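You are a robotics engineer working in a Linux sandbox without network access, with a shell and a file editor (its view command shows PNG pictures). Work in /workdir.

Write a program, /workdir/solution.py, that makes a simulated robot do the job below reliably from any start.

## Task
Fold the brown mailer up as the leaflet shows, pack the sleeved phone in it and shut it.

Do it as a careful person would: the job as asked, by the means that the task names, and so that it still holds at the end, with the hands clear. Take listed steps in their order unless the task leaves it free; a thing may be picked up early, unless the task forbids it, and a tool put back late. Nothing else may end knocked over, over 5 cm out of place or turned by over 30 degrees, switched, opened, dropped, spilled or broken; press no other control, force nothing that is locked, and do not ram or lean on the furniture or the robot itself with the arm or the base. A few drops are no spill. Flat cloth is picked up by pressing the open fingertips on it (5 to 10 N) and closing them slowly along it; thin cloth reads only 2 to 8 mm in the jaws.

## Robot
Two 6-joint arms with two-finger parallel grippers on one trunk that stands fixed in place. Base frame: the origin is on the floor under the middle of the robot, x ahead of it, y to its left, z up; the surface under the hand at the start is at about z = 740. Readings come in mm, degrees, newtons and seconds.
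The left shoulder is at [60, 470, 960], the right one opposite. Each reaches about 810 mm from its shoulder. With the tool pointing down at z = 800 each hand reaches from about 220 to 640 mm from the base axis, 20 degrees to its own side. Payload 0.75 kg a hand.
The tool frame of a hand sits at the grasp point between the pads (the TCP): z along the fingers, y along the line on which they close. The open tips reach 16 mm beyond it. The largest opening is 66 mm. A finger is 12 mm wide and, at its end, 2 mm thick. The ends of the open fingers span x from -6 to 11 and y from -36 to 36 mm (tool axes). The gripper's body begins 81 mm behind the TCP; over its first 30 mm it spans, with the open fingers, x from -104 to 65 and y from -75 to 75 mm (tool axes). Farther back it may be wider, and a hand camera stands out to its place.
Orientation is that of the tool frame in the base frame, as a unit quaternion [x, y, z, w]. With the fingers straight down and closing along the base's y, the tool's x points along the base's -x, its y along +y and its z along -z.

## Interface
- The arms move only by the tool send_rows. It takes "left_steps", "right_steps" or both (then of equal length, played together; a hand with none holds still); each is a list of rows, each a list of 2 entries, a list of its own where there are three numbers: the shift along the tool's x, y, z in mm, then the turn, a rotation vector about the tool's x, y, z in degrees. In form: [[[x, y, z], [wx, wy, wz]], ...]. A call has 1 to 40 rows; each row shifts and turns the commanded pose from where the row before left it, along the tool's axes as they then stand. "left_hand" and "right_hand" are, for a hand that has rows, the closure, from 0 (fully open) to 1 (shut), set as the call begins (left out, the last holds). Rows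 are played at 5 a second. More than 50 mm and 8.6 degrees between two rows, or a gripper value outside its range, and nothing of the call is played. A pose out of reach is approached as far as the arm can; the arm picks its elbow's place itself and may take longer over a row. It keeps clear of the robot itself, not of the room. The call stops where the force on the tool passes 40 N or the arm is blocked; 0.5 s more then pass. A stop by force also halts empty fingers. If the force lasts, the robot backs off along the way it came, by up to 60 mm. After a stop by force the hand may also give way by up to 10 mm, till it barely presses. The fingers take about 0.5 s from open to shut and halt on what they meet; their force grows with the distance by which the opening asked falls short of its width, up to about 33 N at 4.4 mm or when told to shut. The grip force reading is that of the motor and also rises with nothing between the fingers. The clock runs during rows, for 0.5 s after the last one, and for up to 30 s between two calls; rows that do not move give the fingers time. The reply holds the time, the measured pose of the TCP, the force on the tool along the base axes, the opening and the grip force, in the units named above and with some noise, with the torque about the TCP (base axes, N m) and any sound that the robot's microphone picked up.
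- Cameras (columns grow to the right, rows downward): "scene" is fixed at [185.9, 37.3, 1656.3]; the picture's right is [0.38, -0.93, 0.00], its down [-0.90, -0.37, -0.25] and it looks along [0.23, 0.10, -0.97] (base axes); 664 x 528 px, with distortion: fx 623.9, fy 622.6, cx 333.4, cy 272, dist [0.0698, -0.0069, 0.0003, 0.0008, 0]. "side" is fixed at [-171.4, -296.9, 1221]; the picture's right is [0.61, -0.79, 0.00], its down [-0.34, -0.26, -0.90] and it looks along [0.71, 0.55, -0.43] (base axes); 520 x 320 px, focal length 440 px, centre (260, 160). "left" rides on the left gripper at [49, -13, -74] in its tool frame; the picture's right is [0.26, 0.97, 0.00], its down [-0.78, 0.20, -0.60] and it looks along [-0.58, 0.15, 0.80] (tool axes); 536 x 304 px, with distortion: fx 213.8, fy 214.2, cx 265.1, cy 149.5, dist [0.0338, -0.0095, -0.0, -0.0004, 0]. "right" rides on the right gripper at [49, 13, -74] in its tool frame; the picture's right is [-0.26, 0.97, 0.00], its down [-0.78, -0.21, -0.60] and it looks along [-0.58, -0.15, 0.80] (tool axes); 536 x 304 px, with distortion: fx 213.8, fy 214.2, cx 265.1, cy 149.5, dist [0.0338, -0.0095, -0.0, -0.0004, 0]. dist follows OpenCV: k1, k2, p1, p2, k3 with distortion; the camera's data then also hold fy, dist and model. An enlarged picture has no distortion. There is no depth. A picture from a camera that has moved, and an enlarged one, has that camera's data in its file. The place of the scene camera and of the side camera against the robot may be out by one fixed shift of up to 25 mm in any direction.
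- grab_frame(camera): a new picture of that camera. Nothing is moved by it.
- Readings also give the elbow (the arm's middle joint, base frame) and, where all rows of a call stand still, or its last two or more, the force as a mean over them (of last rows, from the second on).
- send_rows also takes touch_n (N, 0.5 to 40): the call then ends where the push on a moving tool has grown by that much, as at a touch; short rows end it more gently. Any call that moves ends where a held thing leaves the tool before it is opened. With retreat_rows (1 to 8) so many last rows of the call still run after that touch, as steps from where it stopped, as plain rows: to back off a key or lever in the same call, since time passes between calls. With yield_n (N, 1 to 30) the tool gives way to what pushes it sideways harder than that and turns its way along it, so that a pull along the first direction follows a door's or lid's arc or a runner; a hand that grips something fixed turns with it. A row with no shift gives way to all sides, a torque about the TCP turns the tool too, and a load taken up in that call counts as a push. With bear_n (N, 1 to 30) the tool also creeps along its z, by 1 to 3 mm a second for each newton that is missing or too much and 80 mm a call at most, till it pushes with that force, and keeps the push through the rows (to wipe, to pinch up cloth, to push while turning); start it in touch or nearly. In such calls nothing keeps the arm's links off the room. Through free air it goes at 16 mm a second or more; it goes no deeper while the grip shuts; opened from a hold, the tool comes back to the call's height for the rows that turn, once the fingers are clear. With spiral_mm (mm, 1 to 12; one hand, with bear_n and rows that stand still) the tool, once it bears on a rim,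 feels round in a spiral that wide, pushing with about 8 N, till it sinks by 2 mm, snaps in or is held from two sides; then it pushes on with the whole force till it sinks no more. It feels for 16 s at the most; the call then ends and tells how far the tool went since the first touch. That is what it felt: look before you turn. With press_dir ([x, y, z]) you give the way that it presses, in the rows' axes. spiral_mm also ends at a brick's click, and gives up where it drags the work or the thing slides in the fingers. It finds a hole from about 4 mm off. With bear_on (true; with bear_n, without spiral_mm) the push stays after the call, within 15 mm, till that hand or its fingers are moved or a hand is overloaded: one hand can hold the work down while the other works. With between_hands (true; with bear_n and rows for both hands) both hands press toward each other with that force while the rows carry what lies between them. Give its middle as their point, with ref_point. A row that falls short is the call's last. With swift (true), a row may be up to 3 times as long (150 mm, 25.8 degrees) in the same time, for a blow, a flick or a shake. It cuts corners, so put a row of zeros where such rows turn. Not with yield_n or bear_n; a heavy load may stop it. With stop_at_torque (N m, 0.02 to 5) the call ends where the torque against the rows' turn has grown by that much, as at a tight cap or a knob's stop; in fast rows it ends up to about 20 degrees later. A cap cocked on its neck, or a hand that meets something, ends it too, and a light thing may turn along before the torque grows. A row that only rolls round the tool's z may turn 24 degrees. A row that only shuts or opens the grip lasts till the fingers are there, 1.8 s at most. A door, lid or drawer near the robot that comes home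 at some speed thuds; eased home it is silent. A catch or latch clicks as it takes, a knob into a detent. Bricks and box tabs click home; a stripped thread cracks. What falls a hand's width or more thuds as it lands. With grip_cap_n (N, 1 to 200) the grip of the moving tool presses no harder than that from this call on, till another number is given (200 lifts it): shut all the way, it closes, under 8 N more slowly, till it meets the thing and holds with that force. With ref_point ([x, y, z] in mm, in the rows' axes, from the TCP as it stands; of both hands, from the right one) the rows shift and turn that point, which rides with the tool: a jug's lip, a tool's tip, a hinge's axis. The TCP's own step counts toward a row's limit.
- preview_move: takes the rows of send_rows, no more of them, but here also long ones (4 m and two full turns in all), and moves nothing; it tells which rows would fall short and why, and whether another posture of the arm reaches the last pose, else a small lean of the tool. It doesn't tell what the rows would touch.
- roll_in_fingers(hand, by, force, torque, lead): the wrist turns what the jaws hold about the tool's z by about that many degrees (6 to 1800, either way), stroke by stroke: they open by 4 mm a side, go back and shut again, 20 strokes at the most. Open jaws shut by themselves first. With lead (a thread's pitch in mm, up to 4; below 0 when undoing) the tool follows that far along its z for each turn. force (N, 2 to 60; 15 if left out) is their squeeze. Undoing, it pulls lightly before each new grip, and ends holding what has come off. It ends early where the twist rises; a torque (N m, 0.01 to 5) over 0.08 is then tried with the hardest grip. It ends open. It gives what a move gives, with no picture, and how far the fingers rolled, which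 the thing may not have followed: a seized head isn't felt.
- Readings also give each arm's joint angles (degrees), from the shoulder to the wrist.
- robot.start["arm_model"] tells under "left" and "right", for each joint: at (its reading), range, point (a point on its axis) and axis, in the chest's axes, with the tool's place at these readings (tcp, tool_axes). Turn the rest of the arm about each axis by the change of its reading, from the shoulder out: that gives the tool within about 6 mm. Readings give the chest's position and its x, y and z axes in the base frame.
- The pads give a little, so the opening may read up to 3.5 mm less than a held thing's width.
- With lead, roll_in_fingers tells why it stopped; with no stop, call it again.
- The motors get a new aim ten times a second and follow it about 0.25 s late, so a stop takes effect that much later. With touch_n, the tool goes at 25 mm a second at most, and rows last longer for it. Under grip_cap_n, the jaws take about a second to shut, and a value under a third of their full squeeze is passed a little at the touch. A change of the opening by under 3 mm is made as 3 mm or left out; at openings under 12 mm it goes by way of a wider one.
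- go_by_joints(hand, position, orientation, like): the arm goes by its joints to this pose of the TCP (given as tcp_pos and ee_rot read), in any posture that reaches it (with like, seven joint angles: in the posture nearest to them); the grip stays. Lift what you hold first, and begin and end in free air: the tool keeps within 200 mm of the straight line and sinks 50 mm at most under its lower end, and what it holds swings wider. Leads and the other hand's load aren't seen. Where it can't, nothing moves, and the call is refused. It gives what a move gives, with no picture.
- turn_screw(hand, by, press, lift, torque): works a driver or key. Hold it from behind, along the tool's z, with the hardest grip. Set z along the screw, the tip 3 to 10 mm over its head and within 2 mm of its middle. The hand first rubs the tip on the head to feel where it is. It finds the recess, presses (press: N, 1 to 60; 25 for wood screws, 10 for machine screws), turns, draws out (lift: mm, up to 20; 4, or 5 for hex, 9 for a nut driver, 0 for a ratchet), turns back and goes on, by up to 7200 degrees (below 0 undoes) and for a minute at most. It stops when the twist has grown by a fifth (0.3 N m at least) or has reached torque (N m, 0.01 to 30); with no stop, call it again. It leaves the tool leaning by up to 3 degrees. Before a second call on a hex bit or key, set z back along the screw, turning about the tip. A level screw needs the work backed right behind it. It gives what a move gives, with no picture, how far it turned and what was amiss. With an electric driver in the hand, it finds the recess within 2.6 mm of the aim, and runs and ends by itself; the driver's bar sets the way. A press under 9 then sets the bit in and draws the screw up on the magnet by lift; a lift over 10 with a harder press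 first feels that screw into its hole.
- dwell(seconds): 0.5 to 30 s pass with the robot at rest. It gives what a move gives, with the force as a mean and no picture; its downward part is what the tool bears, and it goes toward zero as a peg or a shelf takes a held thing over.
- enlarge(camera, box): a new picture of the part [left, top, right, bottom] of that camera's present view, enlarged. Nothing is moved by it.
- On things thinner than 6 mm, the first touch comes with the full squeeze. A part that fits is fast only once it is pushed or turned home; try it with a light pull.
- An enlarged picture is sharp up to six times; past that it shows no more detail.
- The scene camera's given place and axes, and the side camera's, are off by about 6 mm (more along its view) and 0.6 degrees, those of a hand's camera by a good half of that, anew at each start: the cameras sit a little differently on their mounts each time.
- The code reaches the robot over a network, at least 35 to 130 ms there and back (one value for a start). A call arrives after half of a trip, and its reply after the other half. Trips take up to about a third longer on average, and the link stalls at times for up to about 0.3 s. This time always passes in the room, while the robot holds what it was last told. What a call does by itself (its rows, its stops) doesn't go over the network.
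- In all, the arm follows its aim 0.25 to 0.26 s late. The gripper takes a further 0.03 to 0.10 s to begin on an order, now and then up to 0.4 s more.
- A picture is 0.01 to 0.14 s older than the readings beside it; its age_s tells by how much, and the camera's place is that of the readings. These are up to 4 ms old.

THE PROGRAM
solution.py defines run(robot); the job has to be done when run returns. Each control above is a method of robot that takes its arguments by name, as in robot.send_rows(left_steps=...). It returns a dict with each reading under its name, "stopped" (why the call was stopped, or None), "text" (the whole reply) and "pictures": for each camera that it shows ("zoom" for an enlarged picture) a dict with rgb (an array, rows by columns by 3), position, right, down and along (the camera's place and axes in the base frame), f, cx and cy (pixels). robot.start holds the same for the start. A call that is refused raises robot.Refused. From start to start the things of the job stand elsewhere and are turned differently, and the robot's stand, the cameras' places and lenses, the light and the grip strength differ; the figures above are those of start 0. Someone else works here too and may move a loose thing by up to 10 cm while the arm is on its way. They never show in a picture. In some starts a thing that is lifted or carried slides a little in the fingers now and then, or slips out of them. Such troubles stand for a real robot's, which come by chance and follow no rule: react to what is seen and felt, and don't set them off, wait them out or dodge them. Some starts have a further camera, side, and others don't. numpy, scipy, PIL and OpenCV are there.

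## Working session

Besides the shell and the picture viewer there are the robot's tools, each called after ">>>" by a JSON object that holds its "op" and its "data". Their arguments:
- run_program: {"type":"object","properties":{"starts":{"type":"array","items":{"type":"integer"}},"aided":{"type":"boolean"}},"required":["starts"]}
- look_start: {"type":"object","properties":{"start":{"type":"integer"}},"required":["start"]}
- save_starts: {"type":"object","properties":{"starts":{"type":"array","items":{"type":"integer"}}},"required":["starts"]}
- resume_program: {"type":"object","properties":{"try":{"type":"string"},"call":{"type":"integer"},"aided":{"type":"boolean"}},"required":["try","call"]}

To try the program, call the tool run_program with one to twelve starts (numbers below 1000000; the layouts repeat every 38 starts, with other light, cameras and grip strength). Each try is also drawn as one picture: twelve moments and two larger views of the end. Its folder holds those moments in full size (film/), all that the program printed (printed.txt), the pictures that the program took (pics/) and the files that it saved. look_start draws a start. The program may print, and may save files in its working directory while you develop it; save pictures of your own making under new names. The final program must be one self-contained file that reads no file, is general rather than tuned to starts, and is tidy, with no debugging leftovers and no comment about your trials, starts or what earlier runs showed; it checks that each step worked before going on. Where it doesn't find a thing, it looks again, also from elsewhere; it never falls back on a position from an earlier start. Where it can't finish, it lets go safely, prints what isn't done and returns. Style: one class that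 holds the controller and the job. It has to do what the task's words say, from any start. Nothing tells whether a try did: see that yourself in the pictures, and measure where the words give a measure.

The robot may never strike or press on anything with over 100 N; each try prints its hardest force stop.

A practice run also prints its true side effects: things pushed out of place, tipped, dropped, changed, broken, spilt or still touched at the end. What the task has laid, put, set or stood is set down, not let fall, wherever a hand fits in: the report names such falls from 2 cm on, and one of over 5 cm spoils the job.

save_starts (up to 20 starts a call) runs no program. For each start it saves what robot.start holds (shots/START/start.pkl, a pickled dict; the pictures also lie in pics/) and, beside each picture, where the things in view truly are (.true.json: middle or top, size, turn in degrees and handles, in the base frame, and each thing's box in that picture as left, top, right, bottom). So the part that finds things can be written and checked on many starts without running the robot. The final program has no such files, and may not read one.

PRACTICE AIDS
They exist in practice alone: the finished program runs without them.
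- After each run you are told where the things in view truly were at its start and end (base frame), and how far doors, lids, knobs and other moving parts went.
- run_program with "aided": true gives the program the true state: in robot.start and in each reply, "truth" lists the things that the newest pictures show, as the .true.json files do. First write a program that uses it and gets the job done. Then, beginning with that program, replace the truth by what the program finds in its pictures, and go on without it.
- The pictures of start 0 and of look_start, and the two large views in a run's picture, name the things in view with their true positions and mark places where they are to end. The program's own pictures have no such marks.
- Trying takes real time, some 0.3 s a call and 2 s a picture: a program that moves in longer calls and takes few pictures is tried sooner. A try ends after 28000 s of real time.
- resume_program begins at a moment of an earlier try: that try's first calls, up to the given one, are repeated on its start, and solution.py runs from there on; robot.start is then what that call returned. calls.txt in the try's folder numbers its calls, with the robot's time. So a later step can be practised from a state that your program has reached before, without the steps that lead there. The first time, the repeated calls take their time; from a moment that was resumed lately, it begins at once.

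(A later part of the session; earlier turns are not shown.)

>>> {"op": "run_program", "data": {"starts": [230,231,232,233,234,235,236,238]}}

```text
start 230: the program ran to its end; ended at 1932 s after 987 calls; force stops 0; side effects: none; picture: runs/112_start230/film.png
truly, at the start (base frame, mm): brown mailer middle [365.0, 69.0, 741.0], turned -28.0 degrees; sleeved phone middle [345.0, -152.0, 756.0], turned -124.0 degrees; brown mailer inside top [367.0, 72.0, 743.0], turned -28.0 degrees; blue parts tray middle [345.0, -152.0, 745.0], turned -124.0 degrees; brown mailer front wall middle [330.0, 1.0, 741.0], turned to 0.0 degrees (shut 90.0, open 0.0); brown mailer right front ear middle [430.0, -51.0, 741.0], turned to -0.0 degrees (shut 90.0, open 0.0); brown mailer right outer wall middle [468.0, 15.0, 741.0], turned to 0.0 degrees (shut 90.0, open 0.0); brown mailer right wall top middle [491.0, 2.0, 741.0], turned to 0.0 degrees (shut 90.0, open 0.0); brown mailer left front ear middle [230.0, 55.0, 741.0], turned to -0.0 degrees (shut 90.0, open 0.0); brown mailer left back ear middle [301.0, 188.0, 741.0], turned to 0.0 degrees (shut 90.0, open 0.0); brown mailer right inner wall middle [513.0, -9.0, 741.0], turned to 0.0 degrees (shut 90.0, open 0.0); brown mailer left outer wall middle [263.0, 123.0, 741.0], turned to 0.0 degrees (shut 90.0, open 0.0); brown mailer left wall top middle [240.0, 135.0, 741.0], turned to 0.0 degrees (shut 90.0, open 0.0); brown mailer left lid wing middle [351.0, 250.0, 741.0], turned to 0.0 degrees (shut 90.0, open 0.0); brown mailer left inner wall middle [218.0, 147.0, 741.0], turned to 0.0 degrees (shut 90.0, open 0.0); brown mailer back wall middle [401.0, 137.0, 741.0], turned to -0.0 degrees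 (shut 90.0, open 0.0)
truly, at the end (base frame, mm): brown mailer middle [376.0, 112.0, 741.0], turned -90.0 degrees; sleeved phone middle [385.0, 112.0, 755.0], turned 178.0 degrees; brown mailer inside top [380.0, 112.0, 743.0], turned -90.0 degrees; brown mailer left wall top middle [376.0, 202.0, 786.0], turned to 93.0 degrees (shut 90.0, open 0.0); brown mailer left front ear middle [344.0, 202.0, 763.0], turned to 89.4 degrees (shut 90.0, open 0.0); brown mailer left outer wall middle [375.0, 205.0, 764.0], turned to 89.4 degrees (shut 90.0, open 0.0); brown mailer left lid wing middle [375.0, 194.0, 768.0], turned to 89.3 degrees (shut 90.0, open 0.0); brown mailer left inner wall middle [376.0, 198.0, 764.0], turned to 86.1 degrees (shut 90.0, open 0.0); brown mailer left back ear middle [406.0, 202.0, 762.0], turned to 89.5 degrees (shut 90.0, open 0.0); brown mailer front wall middle [322.0, 112.0, 764.0], turned to 89.4 degrees (shut 90.0, open 0.0); blue parts tray middle [347.0, -152.0, 745.0], turned -124.0 degrees; brown mailer tuck flap middle [325.0, 111.0, 763.0], turned to 87.9 degrees (shut 90.0, open 0.0); brown mailer lid middle [377.0, 112.0, 784.0], turned to 91.5 degrees (shut 90.0, open 0.0); brown mailer back wall middle [430.0, 112.0, 764.0], turned to 91.0 degrees (shut 90.0, open 0.0); brown mailer right wall top middle [376.0, 22.0, 786.0], turned to 94.3 degrees (shut 90.0, open 0.0); brown mailer right lid wing middle [376.0, 31.0, 768.0], turned to 93.9 degrees (shut 90.0, open 0.0)
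truly, parts that move: brown mailer front wall turns from 90 (shut) to 0 (open) degrees: 0 at the start, -0.2 to 147.7 on the way, 89.4 at the end; brown mailer right front ear turns from 90 (shut) to 0 (open) degrees: -0 at the start, -34.1 to 149.1 on the way, 89.4 at the end; brown mailer right outer wall turns from 90 (shut) to 0 (open) degrees: 0 at the start, -0.3 to 90.6 on the way, 89.4 at the end; brown mailer right wall top turns from 90 (shut) to 0 (open) degrees: 0 at the start, -0.4 to 98.9 on the way, 94.3 at the end; brown mailer left front ear turns from 90 (shut) to 0 (open) degrees: -0 at the start, -34.1 to 154.2 on the way, 89.4 at the end; brown mailer left back ear turns from 90 (shut) to 0 (open) degrees: 0 at the start, -25.2 to 144.7 on the way, 89.5 at the end; brown mailer right inner wall turns from 90 (shut) to 0 (open) degrees: 0 at the start, 0 to 106.8 on the way, 84.8 at the end; brown mailer left outer wall turns from 90 (shut) to 0 (open) degrees: 0 at the start, -0.3 to 90.6 on the way, 89.4 at the end
The phone is packed and the mailer is shut.

start 231: the program ran to its end; ended at 2060 s after 1046 calls; force stops 0; side effects: none; picture: runs/112_start231/film.png
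truly, at the start (base frame, mm): brown mailer middle [461.0, 198.0, 741.0], turned -8.0 degrees; sleeved phone middle [462.0, -77.0, 756.0], turned 25.0 degrees; brown mailer inside top [462.0, 202.0, 743.0], turned -8.0 degrees; brown mailer left lid wing middle [385.0, 364.0, 741.0], turned to 0.0 degrees (shut 90.0, open 0.0); brown mailer left back ear middle [359.0, 289.0, 741.0], turned to 0.0 degrees (shut 90.0, open 0.0); brown mailer left outer wall middle [346.0, 215.0, 741.0], turned to 0.0 degrees (shut 90.0, open 0.0); brown mailer lid middle [482.0, 348.0, 741.0], turned to -0.0 degrees (shut 90.0, open 0.0); brown mailer back wall middle [472.0, 274.0, 741.0], turned to -0.0 degrees (shut 90.0, open 0.0); brown mailer left wall top middle [321.0, 218.0, 741.0], turned to 0.0 degrees (shut 90.0, open 0.0); brown mailer left inner wall middle [295.0, 222.0, 741.0], turned to 0.0 degrees (shut 90.0, open 0.0); brown mailer tuck flap middle [492.0, 419.0, 741.0], turned to -0.0 degrees (shut 90.0, open 0.0); brown mailer left front ear middle [339.0, 140.0, 741.0], turned to -0.0 degrees (shut 90.0, open 0.0); brown mailer right lid wing middle [579.0, 337.0, 741.0], turned to 0.0 degrees (shut 90.0, open 0.0); blue parts tray middle [462.0, -77.0, 745.0], turned 25.0 degrees; brown mailer front wall middle [450.0, 123.0, 741.0], turned to 0.0 degrees (shut 90.0, open 0.0); brown mailer right back ear middle [583.0, 257.0, 741.0], turned to 0.0 degrees (shut 90.0, open 0.0)
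truly, at the end (base frame, mm): brown mailer middle [386.0, 194.0, 741.0], turned -90.0 degrees; sleeved phone middle [394.0, 190.0, 755.0], turned -1.0 degrees; brown mailer inside top [390.0, 194.0, 743.0], turned -90.0 degrees; brown mailer left wall top middle [386.0, 285.0, 786.0], turned to 93.8 degrees (shut 90.0, open 0.0); brown mailer left front ear middle [355.0, 284.0, 763.0], turned to 89.4 degrees (shut 90.0, open 0.0); brown mailer left lid wing middle [386.0, 276.0, 768.0], turned to 90.0 degrees (shut 90.0, open 0.0); brown mailer front wall middle [332.0, 194.0, 764.0], turned to 89.4 degrees (shut 90.0, open 0.0); brown mailer left outer wall middle [386.0, 288.0, 764.0], turned to 89.4 degrees (shut 90.0, open 0.0); brown mailer left inner wall middle [386.0, 281.0, 764.0], turned to 85.3 degrees (shut 90.0, open 0.0); brown mailer tuck flap middle [335.0, 194.0, 763.0], turned to 88.0 degrees (shut 90.0, open 0.0); brown mailer lid middle [387.0, 194.0, 784.0], turned to 91.4 degrees (shut 90.0, open 0.0); brown mailer left back ear middle [416.0, 285.0, 762.0], turned to 89.5 degrees (shut 90.0, open 0.0); brown mailer back wall middle [440.0, 194.0, 764.0], turned to 91.1 degrees (shut 90.0, open 0.0); brown mailer right wall top middle [387.0, 104.0, 786.0], turned to 94.7 degrees (shut 90.0, open 0.0); brown mailer right front ear middle [355.0, 104.0, 763.0], turned to 89.4 degrees (shut 90.0, open 0.0); brown mailer right lid wing middle [386.0, 115.0, 769.0], turned to 99.2 degrees (shut 90.0, open 0.0)
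truly, parts that move: brown mailer left lid wing turns from 90 (shut) to 0 (open) degrees: 0 at the start, 0 to 156.2 on the way, 90 at the end; brown mailer left back ear turns from 90 (shut) to 0 (open) degrees: 0 at the start, -24.4 to 144.8 on the way, 89.5 at the end; brown mailer left outer wall turns from 90 (shut) to 0 (open) degrees: 0 at the start, -0.3 to 90.6 on the way, 89.4 at the end; brown mailer lid turns from 90 (shut) to 0 (open) degrees: -0 at the start, -3.5 to 91.5 on the way, 91.4 at the end; brown mailer back wall turns from 90 (shut) to 0 (open) degrees: -0 at the start, -0.1 to 146.5 on the way, 91.1 at the end; brown mailer left wall top turns from 90 (shut) to 0 (open) degrees: 0 at the start, -0.3 to 99 on the way, 93.8 at the end; brown mailer left inner wall turns from 90 (shut) to 0 (open) degrees: 0 at the start, 0 to 109 on the way, 85.3 at the end; brown mailer tuck flap turns from 90 (shut) to 0 (open) degrees: -0 at the start, -0.1 to 120.6 on the way, 88 at the end
lay the blank ready: once more
lay the blank ready: once more
lay the blank ready: once more
The phone is packed and the mailer is shut.

start 232: the program ran to its end; ended at 2010 s after 995 calls; force stops 0; side effects: none; picture: runs/112_start232/film.png
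truly, at the start (base frame, mm): brown mailer middle [408.0, 108.0, 741.0], turned 33.0 degrees; sleeved phone middle [437.0, -149.0, 756.0], turned -139.0 degrees; brown mailer inside top [405.0, 111.0, 743.0], turned 33.0 degrees; brown mailer back wall middle [366.0, 172.0, 741.0], turned to -0.0 degrees (shut 90.0, open 0.0); brown mailer left back ear middle [272.0, 109.0, 741.0], turned to 0.0 degrees (shut 90.0, open 0.0); brown mailer left lid wing middle [242.0, 183.0, 741.0], turned to 0.0 degrees (shut 90.0, open 0.0); brown mailer lid middle [325.0, 234.0, 741.0], turned to -0.0 degrees (shut 90.0, open 0.0); brown mailer left outer wall middle [311.0, 44.0, 741.0], turned to 0.0 degrees (shut 90.0, open 0.0); brown mailer left front ear middle [354.0, -17.0, 741.0], turned to -0.0 degrees (shut 90.0, open 0.0); blue parts tray middle [437.0, -149.0, 745.0], turned -139.0 degrees; brown mailer left wall top middle [289.0, 30.0, 741.0], turned to 0.0 degrees (shut 90.0, open 0.0); brown mailer tuck flap middle [286.0, 294.0, 741.0], turned to -0.0 degrees (shut 90.0, open 0.0); brown mailer left inner wall middle [268.0, 16.0, 741.0], turned to 0.0 degrees (shut 90.0, open 0.0); brown mailer right lid wing middle [406.0, 290.0, 741.0], turned to 0.0 degrees (shut 90.0, open 0.0); brown mailer right back ear middle [461.0, 232.0, 741.0], turned to 0.0 degrees (shut 90.0, open 0.0); brown mailer front wall middle [449.0, 44.0, 741.0], turned to 0.0 degrees (shut 90.0, open 0.0)
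truly, at the end (base frame, mm): brown mailer middle [358.0, 123.0, 741.0], turned -89.0 degrees; sleeved phone middle [365.0, 121.0, 755.0], turned -178.0 degrees; brown mailer inside top [362.0, 123.0, 743.0], turned -89.0 degrees; brown mailer left wall top middle [356.0, 213.0, 786.0], turned to 93.5 degrees (shut 90.0, open 0.0); brown mailer left front ear middle [325.0, 212.0, 763.0], turned to 89.4 degrees (shut 90.0, open 0.0); brown mailer left outer wall middle [356.0, 216.0, 764.0], turned to 89.4 degrees (shut 90.0, open 0.0); brown mailer left lid wing middle [356.0, 203.0, 768.0], turned to 96.2 degrees (shut 90.0, open 0.0); brown mailer left inner wall middle [356.0, 209.0, 764.0], turned to 85.6 degrees (shut 90.0, open 0.0); brown mailer left back ear middle [387.0, 213.0, 762.0], turned to 89.5 degrees (shut 90.0, open 0.0); brown mailer front wall middle [304.0, 121.0, 764.0], turned to 89.3 degrees (shut 90.0, open 0.0); brown mailer tuck flap middle [307.0, 121.0, 763.0], turned to 88.0 degrees (shut 90.0, open 0.0); brown mailer lid middle [359.0, 123.0, 784.0], turned to 91.4 degrees (shut 90.0, open 0.0); brown mailer back wall middle [412.0, 124.0, 764.0], turned to 91.2 degrees (shut 90.0, open 0.0); blue parts tray middle [438.0, -150.0, 745.0], turned -138.0 degrees; brown mailer right wall top middle [361.0, 32.0, 786.0], turned to 94.1 degrees (shut 90.0, open 0.0); brown mailer right front ear middle [330.0, 32.0, 763.0], turned to 89.4 degrees (shut 90.0, open 0.0)
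truly, parts that move: brown mailer back wall turns from 90 (shut) to 0 (open) degrees: -0 at the start, -0 to 147 on the way, 91.2 at the end; brown mailer left back ear turns from 90 (shut) to 0 (open) degrees: 0 at the start, -25.6 to 149.1 on the way, 89.5 at the end; brown mailer left lid wing turns from 90 (shut) to 0 (open) degrees: 0 at the start, 0 to 167.8 on the way, 96.2 at the end; brown mailer lid turns from 90 (shut) to 0 (open) degrees: -0 at the start, -4.1 to 91.4 on the way, 91.4 at the end; brown mailer left outer wall turns from 90 (shut) to 0 (open) degrees: 0 at the start, -0.3 to 90.6 on the way, 89.4 at the end; brown mailer left front ear turns from 90 (shut) to 0 (open) degrees: -0 at the start, -24.1 to 147.8 on the way, 89.4 at the end; brown mailer left wall top turns from 90 (shut) to 0 (open) degrees: 0 at the start, -0.5 to 98.7 on the way, 93.5 at the end; brown mailer tuck flap turns from 90 (shut) to 0 (open) degrees: -0 at the start, -0.1 to 108 on the way, 88 at the end
lay the blank ready: once more
The phone is packed and the mailer is shut.

start 233: the program ran to its end; ended at 2148 s after 1071 calls; force stops 0; side effects: none; picture: runs/112_start233/film.png
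truly, at the start (base frame, mm): brown mailer middle [273.0, 240.0, 741.0], turned -84.0 degrees; sleeved phone middle [383.0, -57.0, 756.0], turned -80.0 degrees; brown mailer inside top [276.0, 241.0, 743.0], turned -84.0 degrees; brown mailer right inner wall middle [291.0, 74.0, 741.0], turned to 0.0 degrees (shut 90.0, open 0.0); brown mailer right wall top middle [288.0, 99.0, 741.0], turned to 0.0 degrees (shut 90.0, open 0.0); brown mailer right outer wall middle [285.0, 125.0, 741.0], turned to 0.0 degrees (shut 90.0, open 0.0); blue parts tray middle [383.0, -57.0, 745.0], turned -80.0 degrees; brown mailer right front ear middle [210.0, 120.0, 741.0], turned to -0.0 degrees (shut 90.0, open 0.0); brown mailer right back ear middle [360.0, 136.0, 741.0], turned to 0.0 degrees (shut 90.0, open 0.0); brown mailer right lid wing middle [436.0, 160.0, 741.0], turned to 0.0 degrees (shut 90.0, open 0.0); brown mailer front wall middle [197.0, 232.0, 741.0], turned to 0.0 degrees (shut 90.0, open 0.0); brown mailer back wall middle [349.0, 249.0, 741.0], turned to -0.0 degrees (shut 90.0, open 0.0); brown mailer left inner wall middle [254.0, 407.0, 741.0], turned to 0.0 degrees (shut 90.0, open 0.0); brown mailer left back ear middle [335.0, 361.0, 741.0], turned to 0.0 degrees (shut 90.0, open 0.0); brown mailer left wall top middle [257.0, 382.0, 741.0], turned to 0.0 degrees (shut 90.0, open 0.0); brown mailer left outer wall middle [260.0, 356.0, 741.0], turned to 0.0 degrees (shut 90.0, open 0.0)
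truly, at the end (base frame, mm): brown mailer middle [366.0, 181.0, 741.0], turned -89.0 degrees; sleeved phone middle [374.0, 181.0, 755.0], turned 1.0 degrees; brown mailer inside top [370.0, 181.0, 743.0], turned -89.0 degrees; brown mailer left wall top middle [365.0, 271.0, 786.0], turned to 92.1 degrees (shut 90.0, open 0.0); brown mailer left front ear middle [334.0, 270.0, 763.0], turned to 89.4 degrees (shut 90.0, open 0.0); brown mailer left lid wing middle [364.0, 262.0, 768.0], turned to 90.8 degrees (shut 90.0, open 0.0); brown mailer left outer wall middle [365.0, 274.0, 764.0], turned to 89.4 degrees (shut 90.0, open 0.0); brown mailer left inner wall middle [365.0, 267.0, 764.0], turned to 87.0 degrees (shut 90.0, open 0.0); brown mailer front wall middle [312.0, 180.0, 764.0], turned to 89.3 degrees (shut 90.0, open 0.0); brown mailer tuck flap middle [315.0, 180.0, 763.0], turned to 88.0 degrees (shut 90.0, open 0.0); brown mailer lid middle [367.0, 181.0, 784.0], turned to 91.4 degrees (shut 90.0, open 0.0); brown mailer left back ear middle [395.0, 271.0, 762.0], turned to 89.5 degrees (shut 90.0, open 0.0); brown mailer back wall middle [420.0, 181.0, 764.0], turned to 91.1 degrees (shut 90.0, open 0.0); brown mailer right wall top middle [367.0, 90.0, 786.0], turned to 93.9 degrees (shut 90.0, open 0.0); brown mailer right front ear middle [336.0, 90.0, 763.0], turned to 89.4 degrees (shut 90.0, open 0.0); brown mailer right lid wing middle [367.0, 99.0, 768.0], turned to 91.3 degrees (shut 90.0, open 0.0)
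truly, parts that move: brown mailer right inner wall turns from 90 (shut) to 0 (open) degrees: 0 at the start, -0.5 to 107.9 on the way, 85.2 at the end; brown mailer right wall top turns from 90 (shut) to 0 (open) degrees: 0 at the start, -0.3 to 98.9 on the way, 93.9 at the end; brown mailer right outer wall turns from 90 (shut) to 0 (open) degrees: 0 at the start, -0.4 to 90.6 on the way, 89.4 at the end; brown mailer right front ear turns from 90 (shut) to 0 (open) degrees: -0 at the start, -38.3 to 149.5 on the way, 89.4 at the end; brown mailer right back ear turns from 90 (shut) to 0 (open) degrees: 0 at the start, -32.9 to 146.4 on the way, 89.5 at the end; brown mailer right lid wing turns from 90 (shut) to 0 (open) degrees: 0 at the start, 0 to 162.6 on the way, 91.3 at the end; brown mailer front wall turns from 90 (shut) to 0 (open) degrees: 0 at the start, 0 to 148.9 on the way, 89.3 at the end; brown mailer back wall turns from 90 (shut) to 0 (open) degrees: -0 at the start, -0.2 to 149.4 on the way, 91.1 at the end
lay the blank ready: once more
lay the blank ready: once more
lay the blank ready: once more
lift the left side flap: once more
The phone is packed and the mailer is shut.

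start 234: the program ran to its end; ended at 2057 s after 1058 calls; force stops 0; side effects: none; picture: runs/112_start234/film.png
truly, at the start (base frame, mm): brown mailer middle [427.0, 267.0, 741.0], turned -113.0 degrees; sleeved phone middle [364.0, -76.0, 756.0], turned -37.0 degrees; brown mailer inside top [431.0, 265.0, 743.0], turned -113.0 degrees; blue parts tray middle [364.0, -76.0, 745.0], turned -37.0 degrees; brown mailer right inner wall middle [362.0, 113.0, 741.0], turned to 0.0 degrees (shut 90.0, open 0.0); brown mailer right wall top middle [372.0, 136.0, 741.0], turned to 0.0 degrees (shut 90.0, open 0.0); brown mailer right outer wall middle [382.0, 160.0, 741.0], turned to 0.0 degrees (shut 90.0, open 0.0); brown mailer right back ear middle [452.0, 133.0, 741.0], turned to 0.0 degrees (shut 90.0, open 0.0); brown mailer front wall middle [357.0, 296.0, 741.0], turned to 0.0 degrees (shut 90.0, open 0.0); brown mailer left front ear middle [402.0, 400.0, 741.0], turned to -0.0 degrees (shut 90.0, open 0.0); brown mailer right front ear middle [314.0, 192.0, 741.0], turned to -0.0 degrees (shut 90.0, open 0.0); brown mailer right lid wing middle [530.0, 117.0, 741.0], turned to 0.0 degrees (shut 90.0, open 0.0); brown mailer left outer wall middle [472.0, 373.0, 741.0], turned to 0.0 degrees (shut 90.0, open 0.0); brown mailer left wall top middle [482.0, 397.0, 741.0], turned to 0.0 degrees (shut 90.0, open 0.0); brown mailer left inner wall middle [492.0, 421.0, 741.0], turned to 0.0 degrees (shut 90.0, open 0.0); brown mailer back wall middle [498.0, 237.0, 741.0], turned to -0.0 degrees (shut 90.0, open 0.0)
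truly, at the end (base frame, mm): brown mailer middle [373.0, 194.0, 741.0], turned -88.0 degrees; sleeved phone middle [383.0, 192.0, 755.0], turned 0.0 degrees; brown mailer inside top [377.0, 194.0, 743.0], turned -88.0 degrees; brown mailer left wall top middle [370.0, 284.0, 786.0], turned to 93.3 degrees (shut 90.0, open 0.0); brown mailer left front ear middle [339.0, 283.0, 763.0], turned to 89.4 degrees (shut 90.0, open 0.0); brown mailer left lid wing middle [370.0, 276.0, 768.0], turned to 91.9 degrees (shut 90.0, open 0.0); brown mailer left outer wall middle [370.0, 288.0, 764.0], turned to 89.4 degrees (shut 90.0, open 0.0); brown mailer left inner wall middle [370.0, 281.0, 764.0], turned to 85.7 degrees (shut 90.0, open 0.0); brown mailer front wall middle [319.0, 193.0, 764.0], turned to 89.4 degrees (shut 90.0, open 0.0); brown mailer tuck flap middle [322.0, 193.0, 763.0], turned to 87.9 degrees (shut 90.0, open 0.0); brown mailer lid middle [374.0, 194.0, 784.0], turned to 91.5 degrees (shut 90.0, open 0.0); brown mailer left back ear middle [401.0, 285.0, 762.0], turned to 89.5 degrees (shut 90.0, open 0.0); brown mailer back wall middle [426.0, 196.0, 764.0], turned to 91.0 degrees (shut 90.0, open 0.0); brown mailer right wall top middle [375.0, 104.0, 786.0], turned to 93.9 degrees (shut 90.0, open 0.0); brown mailer right front ear middle [344.0, 103.0, 763.0], turned to 89.4 degrees (shut 90.0, open 0.0); brown mailer right lid wing middle [375.0, 115.0, 769.0], turned to 100.4 degrees (shut 90.0, open 0.0)
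truly, parts that move: brown mailer right inner wall turns from 90 (shut) to 0 (open) degrees: 0 at the start, -0.3 to 109.7 on the way, 85.1 at the end; brown mailer right wall top turns from 90 (shut) to 0 (open) degrees: 0 at the start, -0.3 to 98.7 on the way, 93.9 at the end; brown mailer right outer wall turns from 90 (shut) to 0 (open) degrees: 0 at the start, -0.3 to 90.6 on the way, 89.4 at the end; brown mailer right back ear turns from 90 (shut) to 0 (open) degrees: 0 at the start, -27.8 to 145.4 on the way, 89.5 at the end; brown mailer front wall turns from 90 (shut) to 0 (open) degrees: 0 at the start, 0 to 146.5 on the way, 89.4 at the end; brown mailer left front ear turns from 90 (shut) to 0 (open) degrees: -0 at the start, -27.9 to 153.6 on the way, 89.4 at the end; brown mailer right front ear turns from 90 (shut) to 0 (open) degrees: -0 at the start, -27.9 to 148 on the way, 89.4 at the end; brown mailer right lid wing turns from 90 (shut) to 0 (open) degrees: 0 at the start, 0 to 172 on the way, 100.4 at the end
lay the blank ready: once more
lay the blank ready: once more
lift the left side flap: once more
The phone is packed and the mailer is shut.

start 235: the program ran to its end; ended at 1993 s after 1014 calls; force stops 0; side effects: none; picture: runs/112_start235/film.png
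truly, at the start (base frame, mm): brown mailer middle [423.0, 119.0, 741.0], turned -81.0 degrees; sleeved phone middle [518.0, -166.0, 756.0], turned -71.0 degrees; brown mailer inside top [427.0, 119.0, 743.0], turned -81.0 degrees; brown mailer right front ear middle [366.0, -4.0, 741.0], turned to -0.0 degrees (shut 90.0, open 0.0); brown mailer right inner wall middle [448.0, -47.0, 741.0], turned to 0.0 degrees (shut 90.0, open 0.0); brown mailer right wall top middle [444.0, -21.0, 741.0], turned to 0.0 degrees (shut 90.0, open 0.0); brown mailer right outer wall middle [441.0, 4.0, 741.0], turned to 0.0 degrees (shut 90.0, open 0.0); brown mailer left front ear middle [332.0, 219.0, 741.0], turned to -0.0 degrees (shut 90.0, open 0.0); blue parts tray middle [518.0, -166.0, 745.0], turned -71.0 degrees; brown mailer front wall middle [348.0, 108.0, 741.0], turned to 0.0 degrees (shut 90.0, open 0.0); brown mailer left outer wall middle [406.0, 234.0, 741.0], turned to 0.0 degrees (shut 90.0, open 0.0); brown mailer right back ear middle [515.0, 18.0, 741.0], turned to 0.0 degrees (shut 90.0, open 0.0); brown mailer left wall top middle [402.0, 259.0, 741.0], turned to 0.0 degrees (shut 90.0, open 0.0); brown mailer left inner wall middle [399.0, 284.0, 741.0], turned to 0.0 degrees (shut 90.0, open 0.0); brown mailer left back ear middle [481.0, 242.0, 741.0], turned to 0.0 degrees (shut 90.0, open 0.0); brown mailer back wall middle [499.0, 130.0, 741.0], turned to -0.0 degrees (shut 90.0, open 0.0)
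truly, at the end (base frame, mm): brown mailer middle [379.0, 84.0, 741.0], turned -90.0 degrees; sleeved phone middle [386.0, 85.0, 755.0], turned 0.0 degrees; brown mailer inside top [383.0, 84.0, 743.0], turned -90.0 degrees; brown mailer left wall top middle [379.0, 175.0, 786.0], turned to 93.7 degrees (shut 90.0, open 0.0); brown mailer left front ear middle [347.0, 174.0, 763.0], turned to 89.4 degrees (shut 90.0, open 0.0); brown mailer left outer wall middle [379.0, 178.0, 764.0], turned to 89.4 degrees (shut 90.0, open 0.0); brown mailer left lid wing middle [378.0, 166.0, 768.0], turned to 92.5 degrees (shut 90.0, open 0.0); brown mailer left inner wall middle [379.0, 171.0, 764.0], turned to 85.3 degrees (shut 90.0, open 0.0); brown mailer left back ear middle [409.0, 175.0, 762.0], turned to 89.5 degrees (shut 90.0, open 0.0); brown mailer front wall middle [325.0, 84.0, 764.0], turned to 89.3 degrees (shut 90.0, open 0.0); brown mailer tuck flap middle [328.0, 84.0, 763.0], turned to 87.9 degrees (shut 90.0, open 0.0); brown mailer lid middle [380.0, 84.0, 784.0], turned to 91.5 degrees (shut 90.0, open 0.0); brown mailer back wall middle [433.0, 85.0, 764.0], turned to 91.0 degrees (shut 90.0, open 0.0); brown mailer right wall top middle [380.0, -6.0, 786.0], turned to 94.1 degrees (shut 90.0, open 0.0); brown mailer right front ear middle [349.0, -6.0, 763.0], turned to 89.4 degrees (shut 90.0, open 0.0); brown mailer right lid wing middle [379.0, 3.0, 768.0], turned to 93.7 degrees (shut 90.0, open 0.0)
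truly, parts that move: brown mailer right front ear turns from 90 (shut) to 0 (open) degrees: -0 at the start, -60.5 to 145.2 on the way, 89.4 at the end; brown mailer right inner wall turns from 90 (shut) to 0 (open) degrees: 0 at the start, 0 to 108.8 on the way, 85 at the end; brown mailer right wall top turns from 90 (shut) to 0 (open) degrees: 0 at the start, -1.1 to 98.8 on the way, 94.1 at the end; brown mailer right outer wall turns from 90 (shut) to 0 (open) degrees: 0 at the start, -0.3 to 90.6 on the way, 89.4 at the end; brown mailer left front ear turns from 90 (shut) to 0 (open) degrees: -0 at the start, -60.5 to 152.3 on the way, 89.4 at the end; brown mailer front wall turns from 90 (shut) to 0 (open) degrees: 0 at the start, 0 to 154.9 on the way, 89.3 at the end; brown mailer left outer wall turns from 90 (shut) to 0 (open) degrees: 0 at the start, -0.3 to 90.6 on the way, 89.4 at the end; brown mailer right back ear turns from 90 (shut) to 0 (open) degrees: 0 at the start, -24.8 to 149.9 on the way, 89.5 at the end
lay the blank ready: once more
The phone is packed and the mailer is shut.

start 236: the program ran to its end; ended at 774 s after 487 calls; force stops 0; side effects: rb tray was pushed out of place; picture: runs/112_start236/film.png
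truly, at the start (base frame, mm): brown mailer middle [363.0, 251.0, 741.0], turned -60.0 degrees; sleeved phone middle [363.0, -80.0, 756.0], turned -118.0 degrees; brown mailer inside top [366.0, 253.0, 743.0], turned -60.0 degrees; brown mailer right front ear middle [353.0, 115.0, 741.0], turned to -0.0 degrees (shut 90.0, open 0.0); blue parts tray middle [363.0, -80.0, 745.0], turned -118.0 degrees; brown mailer right wall top middle [433.0, 128.0, 741.0], turned to 0.0 degrees (shut 90.0, open 0.0); brown mailer right inner wall middle [445.0, 106.0, 741.0], turned to 0.0 degrees (shut 90.0, open 0.0); brown mailer right outer wall middle [420.0, 150.0, 741.0], turned to 0.0 degrees (shut 90.0, open 0.0); brown mailer front wall middle [296.0, 213.0, 741.0], turned to 0.0 degrees (shut 90.0, open 0.0); brown mailer left inner wall middle [280.0, 396.0, 741.0], turned to 0.0 degrees (shut 90.0, open 0.0); brown mailer left wall top middle [292.0, 374.0, 741.0], turned to 0.0 degrees (shut 90.0, open 0.0); brown mailer right back ear middle [484.0, 190.0, 741.0], turned to 0.0 degrees (shut 90.0, open 0.0); brown mailer left back ear middle [372.0, 386.0, 741.0], turned to 0.0 degrees (shut 90.0, open 0.0); brown mailer left outer wall middle [305.0, 352.0, 741.0], turned to 0.0 degrees (shut 90.0, open 0.0); brown mailer left lid wing middle [448.0, 412.0, 741.0], turned to 0.0 degrees (shut 90.0, open 0.0); brown mailer left front ear middle [241.0, 312.0, 741.0], turned to -0.0 degrees (shut 90.0, open 0.0)
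truly, at the end (base frame, mm): brown mailer middle [316.0, 201.0, 742.0], turned -10.0 degrees; sleeved phone middle [364.0, -328.0, 756.0], turned -118.0 degrees; brown mailer inside top [317.0, 205.0, 743.0], turned -10.0 degrees; brown mailer left back ear middle [217.0, 294.0, 742.0], turned to 0.4 degrees (shut 90.0, open 0.0); brown mailer left lid wing middle [245.0, 369.0, 742.0], turned to 0.5 degrees (shut 90.0, open 0.0); brown mailer left outer wall middle [202.0, 221.0, 742.0], turned to 0.5 degrees (shut 90.0, open 0.0); brown mailer back wall middle [329.0, 277.0, 742.0], turned to 0.0 degrees (shut 90.0, open 0.0); brown mailer left wall top middle [176.0, 225.0, 742.0], turned to -0.0 degrees (shut 90.0, open 0.0); brown mailer left inner wall middle [151.0, 229.0, 742.0], turned to -0.0 degrees (shut 90.0, open 0.0); brown mailer lid middle [341.0, 351.0, 742.0], turned to -0.1 degrees (shut 90.0, open 0.0); blue parts tray middle [364.0, -329.0, 745.0], turned -118.0 degrees; brown mailer left front ear middle [192.0, 146.0, 742.0], turned to 1.0 degrees (shut 90.0, open 0.0); brown mailer tuck flap middle [353.0, 421.0, 742.0], turned to 0.2 degrees (shut 90.0, open 0.0); brown mailer front wall middle [303.0, 126.0, 742.0], turned to 0.3 degrees (shut 90.0, open 0.0); brown mailer right lid wing middle [438.0, 336.0, 742.0], turned to 0.4 degrees (shut 90.0, open 0.0); brown mailer right back ear middle [440.0, 257.0, 742.0], turned to 0.5 degrees (shut 90.0, open 0.0)
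truly, parts that move: brown mailer right front ear turns from 90 (shut) to 0 (open) degrees: -0 at the start, -0 to 0.1 on the way, 0.1 at the end; brown mailer right wall top turns from 90 (shut) to 0 (open) degrees: 0 at the start, -0.3 to 0.2 on the way, 0.1 at the end; brown mailer right inner wall turns from 90 (shut) to 0 (open) degrees: 0 at the start, 0 to 0.3 on the way, 0.1 at the end; brown mailer right outer wall turns from 90 (shut) to 0 (open) degrees: 0 at the start, 0 to 0.5 on the way, 0.4 at the end; brown mailer front wall turns from 90 (shut) to 0 (open) degrees: 0 at the start, 0 to 3.9 on the way, 0.3 at the end; brown mailer left inner wall turns from 90 (shut) to 0 (open) degrees: 0 at the start, 0 to 0 on the way, -0 at the end; brown mailer left wall top turns from 90 (shut) to 0 (open) degrees: 0 at the start, 0 to 0 on the way, -0 at the end; brown mailer right back ear turns from 90 (shut) to 0 (open) degrees: 0 at the start, 0 to 0.5 on the way, 0.5 at the end
lay the blank ready: left hand out of reach, approached as far as the arm can
lay the blank ready: once more
lay the blank ready: once more
lay the blank ready: once more
lift the front wall: once more
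lift the front wall: once more
lift the front wall: once more
lift the front wall: once more
lift the front wall: once more
lift the front wall: once more
lift the front wall: once more
Gave up: could not lift the front wall. Not done: raise the front and back walls, fold the ears in, latch the side walls, pack the phone, shut the lid, put the tray back.

start 238: the program ran to its end; ended at 2139 s after 1038 calls; force stops 0; side effects: none; picture: runs/112_start238/film.png
truly, at the start (base frame, mm): brown mailer middle [381.0, 214.0, 741.0], turned 151.0 degrees; sleeved phone middle [416.0, -163.0, 756.0], turned -21.0 degrees; brown mailer inside top [379.0, 211.0, 743.0], turned 151.0 degrees; brown mailer left lid wing middle [392.0, 33.0, 741.0], turned to 0.0 degrees (shut 90.0, open 0.0); brown mailer tuck flap middle [273.0, 19.0, 741.0], turned to -0.0 degrees (shut 90.0, open 0.0); brown mailer lid middle [307.0, 82.0, 741.0], turned to -0.0 degrees (shut 90.0, open 0.0); blue parts tray middle [416.0, -163.0, 745.0], turned -21.0 degrees; brown mailer left back ear middle [443.0, 93.0, 741.0], turned to 0.0 degrees (shut 90.0, open 0.0); brown mailer back wall middle [344.0, 147.0, 741.0], turned to -0.0 degrees (shut 90.0, open 0.0); brown mailer right lid wing middle [221.0, 127.0, 741.0], turned to 0.0 degrees (shut 90.0, open 0.0); brown mailer right front ear middle [319.0, 335.0, 741.0], turned to -0.0 degrees (shut 90.0, open 0.0); brown mailer front wall middle [418.0, 281.0, 741.0], turned to 0.0 degrees (shut 90.0, open 0.0); brown mailer left outer wall middle [482.0, 158.0, 741.0], turned to 0.0 degrees (shut 90.0, open 0.0); brown mailer left wall top middle [505.0, 145.0, 741.0], turned to 0.0 degrees (shut 90.0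, open 0.0); brown mailer left inner wall middle [527.0, 133.0, 741.0], turned to 0.0 degrees (shut 90.0, open 0.0); brown mailer right back ear middle [246.0, 203.0, 741.0], turned to 0.0 degrees (shut 90.0, open 0.0)
truly, at the end (base frame, mm): brown mailer middle [375.0, 107.0, 741.0], turned -88.0 degrees; sleeved phone middle [382.0, 109.0, 755.0], turned 0.0 degrees; brown mailer inside top [379.0, 107.0, 743.0], turned -88.0 degrees; brown mailer left wall top middle [372.0, 197.0, 786.0], turned to 92.4 degrees (shut 90.0, open 0.0); brown mailer left front ear middle [341.0, 196.0, 763.0], turned to 89.4 degrees (shut 90.0, open 0.0); brown mailer left outer wall middle [371.0, 200.0, 764.0], turned to 89.4 degrees (shut 90.0, open 0.0); brown mailer left lid wing middle [371.0, 188.0, 768.0], turned to 93.9 degrees (shut 90.0, open 0.0); brown mailer left inner wall middle [372.0, 193.0, 764.0], turned to 86.7 degrees (shut 90.0, open 0.0); brown mailer left back ear middle [402.0, 198.0, 762.0], turned to 89.5 degrees (shut 90.0, open 0.0); brown mailer front wall middle [321.0, 105.0, 764.0], turned to 89.4 degrees (shut 90.0, open 0.0); brown mailer tuck flap middle [324.0, 105.0, 763.0], turned to 87.9 degrees (shut 90.0, open 0.0); brown mailer lid middle [376.0, 107.0, 784.0], turned to 91.5 degrees (shut 90.0, open 0.0); blue parts tray middle [414.0, -164.0, 745.0], turned -20.0 degrees; brown mailer back wall middle [429.0, 109.0, 764.0], turned to 91.0 degrees (shut 90.0, open 0.0); brown mailer right wall top middle [379.0, 17.0, 786.0], turned to 94.1 degrees (shut 90.0, open 0.0); brown mailer right lid wing middle [378.0, 25.0, 768.0], turned to 91.5 degrees (shut 90.0, open 0.0)
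truly, parts that move: brown mailer left lid wing turns from 90 (shut) to 0 (open) degrees: 0 at the start, 0 to 165.2 on the way, 93.9 at the end; brown mailer tuck flap turns from 90 (shut) to 0 (open) degrees: -0 at the start, -0.2 to 107.3 on the way, 87.9 at the end; brown mailer lid turns from 90 (shut) to 0 (open) degrees: -0 at the start, -3.7 to 91.5 on the way, 91.5 at the end; brown mailer left back ear turns from 90 (shut) to 0 (open) degrees: 0 at the start, -25.5 to 147.4 on the way, 89.5 at the end; brown mailer back wall turns from 90 (shut) to 0 (open) degrees: -0 at the start, -0 to 146.9 on the way, 91 at the end; brown mailer right lid wing turns from 90 (shut) to 0 (open) degrees: 0 at the start, 0 to 159.6 on the way, 91.5 at the end; brown mailer right front ear turns from 90 (shut) to 0 (open) degrees: -0 at the start, -26 to 149.4 on the way, 89.4 at the end; brown mailer front wall turns from 90 (shut) to 0 (open) degrees: 0 at the start, 0 to 145.3 on the way, 89.4 at the end
lay the blank ready: once more
lay the blank ready: once more
The phone is packed and the mailer is shut.
```

```bash
cd /workdir/dev; python3 rr.py 112_start236 2>&1 | tail -3; cd ../runs/112_start236; cut -c1-200 out.txt; cut -c1-150 trace.txt | head -40
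```

```text
['STEP lay the blank ready 1', 'STEP lay the blank ready 2', 'STEP lay the blank ready 3', 'STEP lift the front wall 1', 'STEP lift the front wall 2', 'STEP lift the front wall 3', 'STEP lift the front wall 4', 'STEP lift the front wall 5', 'STEP lift the front wall 6', 'STEP lift the front wall 7', 'NOT DONE could not lift the front wall'] 85
487 calls; differing 0 []
adjust 0.38 [ -0.6  -0.   -0.1  -0.9   0.5  -3.   -2.   -1.8   4.6  -0.1  -0.1   0.   -1.3  -0.1  -0.4   5.4  -0.9   0.7  -1.    0.3  -1.    0.3   0.2   0.2 -28.3 -14.4   0.9]
tray [368. -72.] 62.0 0.82
STEP slide the tray aside 0
phone [368. -72.] 60.0 0.63
tray [ 370. -326.] 62.0 0.85
STEP lay the blank ready 0
SHORT ["left hand out of reach, approached as far as the arm can: row 5 (row 5: the arm would meet the robot's body; short by 6.0 mm and 0.0 degrees)"]
lay the blank ready: left hand out of reach, approached as far as the arm can
lay the blank ready: once more
STEP lay the blank ready 1
lay the blank ready: once more
STEP lay the blank ready 2
lay the blank ready: once more
STEP lay the blank ready 3
adjust 0.44 [ -0.5   0.    0.1  -1.    0.5  -2.9  -1.9  -1.7   3.7  -0.1  -0.2  -0.   -1.3  -0.2  -0.2   5.4  -0.8   0.7  -1.2   0.2  -0.5   0.2   0.2   0.2 -29.1 -15.3   1.   -3.7   0.6   0.1]
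STEP lift the front wall 0
LOOK1 0.97 [316. 145.] -3.9  front 0
lift the front wall: once more
STEP lift the front wall 1
LOOK2 0.98 [315. 153.] -4.6  front 0
lift the front wall: once more
STEP lift the front wall 2
LOOK3 0.97 [316. 164.] -5.6  front 0
lift the front wall: once more
STEP lift the front wall 3
LOOK4 0.95 [317. 175.] -6.5  front 0
lift the front wall: once more
STEP lift the front wall 4
LOOK5 0.96 [317. 183.] -7.3  front 0
lift the front wall: once more
STEP lift the front wall 5
LOOK6 0.94 [317. 190.] -8.1  front 1
lift the front wall: once more
STEP lift the front wall 6
LOOK7 0.92 [318. 199.] -8.6  front 0
lift the front wall: once more
STEP lift the front wall 7
LOOK8 0.93 [317. 207.] -9.2  front 1
NOT DONE could not lift the front wall
59 STEP slide the tray aside 0
65 gripped pt [ 320.9 -218.6    4.5] err [ 0.  -1.9 -1. ] w 2.3 g 32.9 F [ 1.2 -3.1  5.6] oF [ 0.5 -0.9  2. ] {}
77 DUMP slide_the_tray_aside 77
78 STEP lay the blank ready 0
95 STEP lay the blank ready 1
108 dragged pt [-52.2  60.4   4.9] err [-3.9  0.3 -0.1] w 12.2 g 0.1 F [4.3 3.2 2.8] oF [  3.  -13.9  12.5] {}
108 dragged pt [162.1   9.    5.6] err [-2.6 -1.3  0. ] w 12.2 g 0.1 F [  3.  -13.9  12.5] oF [4.3 3.2 2.8] {}
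121 STEP lay the blank ready 2
134 dragged pt [-26.6 151.6   4.8] err [-3.9  0.5  0.1] w 11.4 g 0.1 F [6.4 2.5 3.1] oF [  4.5 -14.2  11.1] {}
134 dragged pt [114.  -10.9   3.6] err [-1.3  0.4  0.1] w 12.2 g 1.2 F [  4.5 -14.2  11.1] oF [6.4 2.5 3.1] {}
147 STEP lay the blank ready 3
161 dragged pt [ 90.1 188.7   4.8] err [ 2.   1.  -0.3] w 12.2 g 0.2 F [-6.4  0.7  6.4] oF [ -5.4 -11.4  11.8] {}
161 dragged pt [157.8 -25.7   3.8] err [ 1.4 -0.2  0.3] w 12.0 g 0.1 F [ -5.4 -11.4  11.8] oF [-6.4  0.7  6.4] {}
173 DUMP lay_the_blank_ready 173
222 DUMP prepare 222
222 STEP lift the front wall 0
228 pressed pt [-44.9 -49.1   3.5] err [ 0.   0.3 -0.1] w 55.9 g 0.1 F [ 3.8 -4.4 24.3] oF [-2.4 -2.1  1. ] {}
232 pinched pt [-45.  -49.6   3.4] err [-0.1  2.6  0.1] w 50.2 g 8.8 F [ 3.7 -9.6 11.1] oF [-1.2 -1.2  1.1] {}
233 lifted pt [-46.  -47.6   3.7] err [-1.   2.3  0. ] w 48.9 g 8.3 F [  4.7 -10.2  10.7] oF [-1.4 -0.7  0.5] {}
234 lifted pt [-47.  -47.3   4. ] err [-2.   9.3 -2.7] w 34.3 g 0.0 F [ 2.8  0.1 15.1] oF [-0.5 -0.7  2.4] {}
235 held pt [-46.9 -47.1   4. ] err [-2.   9.5 -2.7] w 34.3 g 0.1 F [ 1.4 -2.6 11.2] oF [-0.8 -0.2  0.3] {}
254 LOOK 1
254 DUMP l1 254
254 STEP lift the front wall 1
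260 pressed pt [-45.7 -49.2   3.5] err [-0.1  0.3 -0. ] w 55.9 g 0.1 F [ 3.1 -4.  24.3] oF [-0.9 -0.7 -0.1] {}
264 pinched pt [-46.2 -50.1   3.7] err [-0.5  2.2  0.4] w 50.2 g 8.6 F [ 3.6 -9.3  9.5] oF [ 0.  -0.4  0. ] {}
265 lifted pt [-47.  -47.9   3.6] err [-1.3  2.1 -0.1] w 48.9 g 9.3 F [  4.2 -10.7  10.2] oF [-0.   0.2  0.4] {}
266 lifted pt [-47.8 -47.    3.8] err [-2.1 10.5 -3. ] w 32.8 g 0.0 F [ 0.9  2.4 15.2] oF [-0.3  0.2  0.8] {}
267 held pt [-47.8 -47.1   3.9] err [-2.1 10.5 -3. ] w 32.5 g 0.0 F [ 1.2  1.5 11.8] oF [-0.   0.3 -0.1] {}
286 LOOK 2
286 DUMP l2 286
286 STEP lift the front wall 2
292 pressed pt [-46.5 -48.4   3.4] err [-0.1  0.3 -0.1] w 55.9 g 0.0 F [ 2.4 -4.4 23.3] oF [0.5 0.5 0.5] {}
296 pinched pt [-47.  -49.3   3.6] err [-0.5  2.2  0.2] w 50.2 g 8.0 F [ 3.5 -8.9  9.3] oF [ 0.6 -0.3 -0.4] {}
297 lifted pt [-48.2 -46.9   3.6] err [-1.8  2.6 -0.1] w 48.4 g 9.3 F [ 3.4 -8.2 10.8] oF [-0.8 -0.6  0.5] {}
298 lifted pt [-48.8 -46.2   3.8] err [-2.4 10.2 -2.9] w 33.5 g 0.0 F [ 2.4  0.1 14.6] oF [-0.5 -0.6  0.1] {}
299 held pt [-48.9 -46.1   4. ] err [-2.4 10.4 -2.8] w 33.3 g 0.1 F [ 1.6 -1.4 11.8] oF [-0.1 -0.   0. ] {}
318 LOOK 3
318 DUMP l3 318
318 STEP lift the front wall 3
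```

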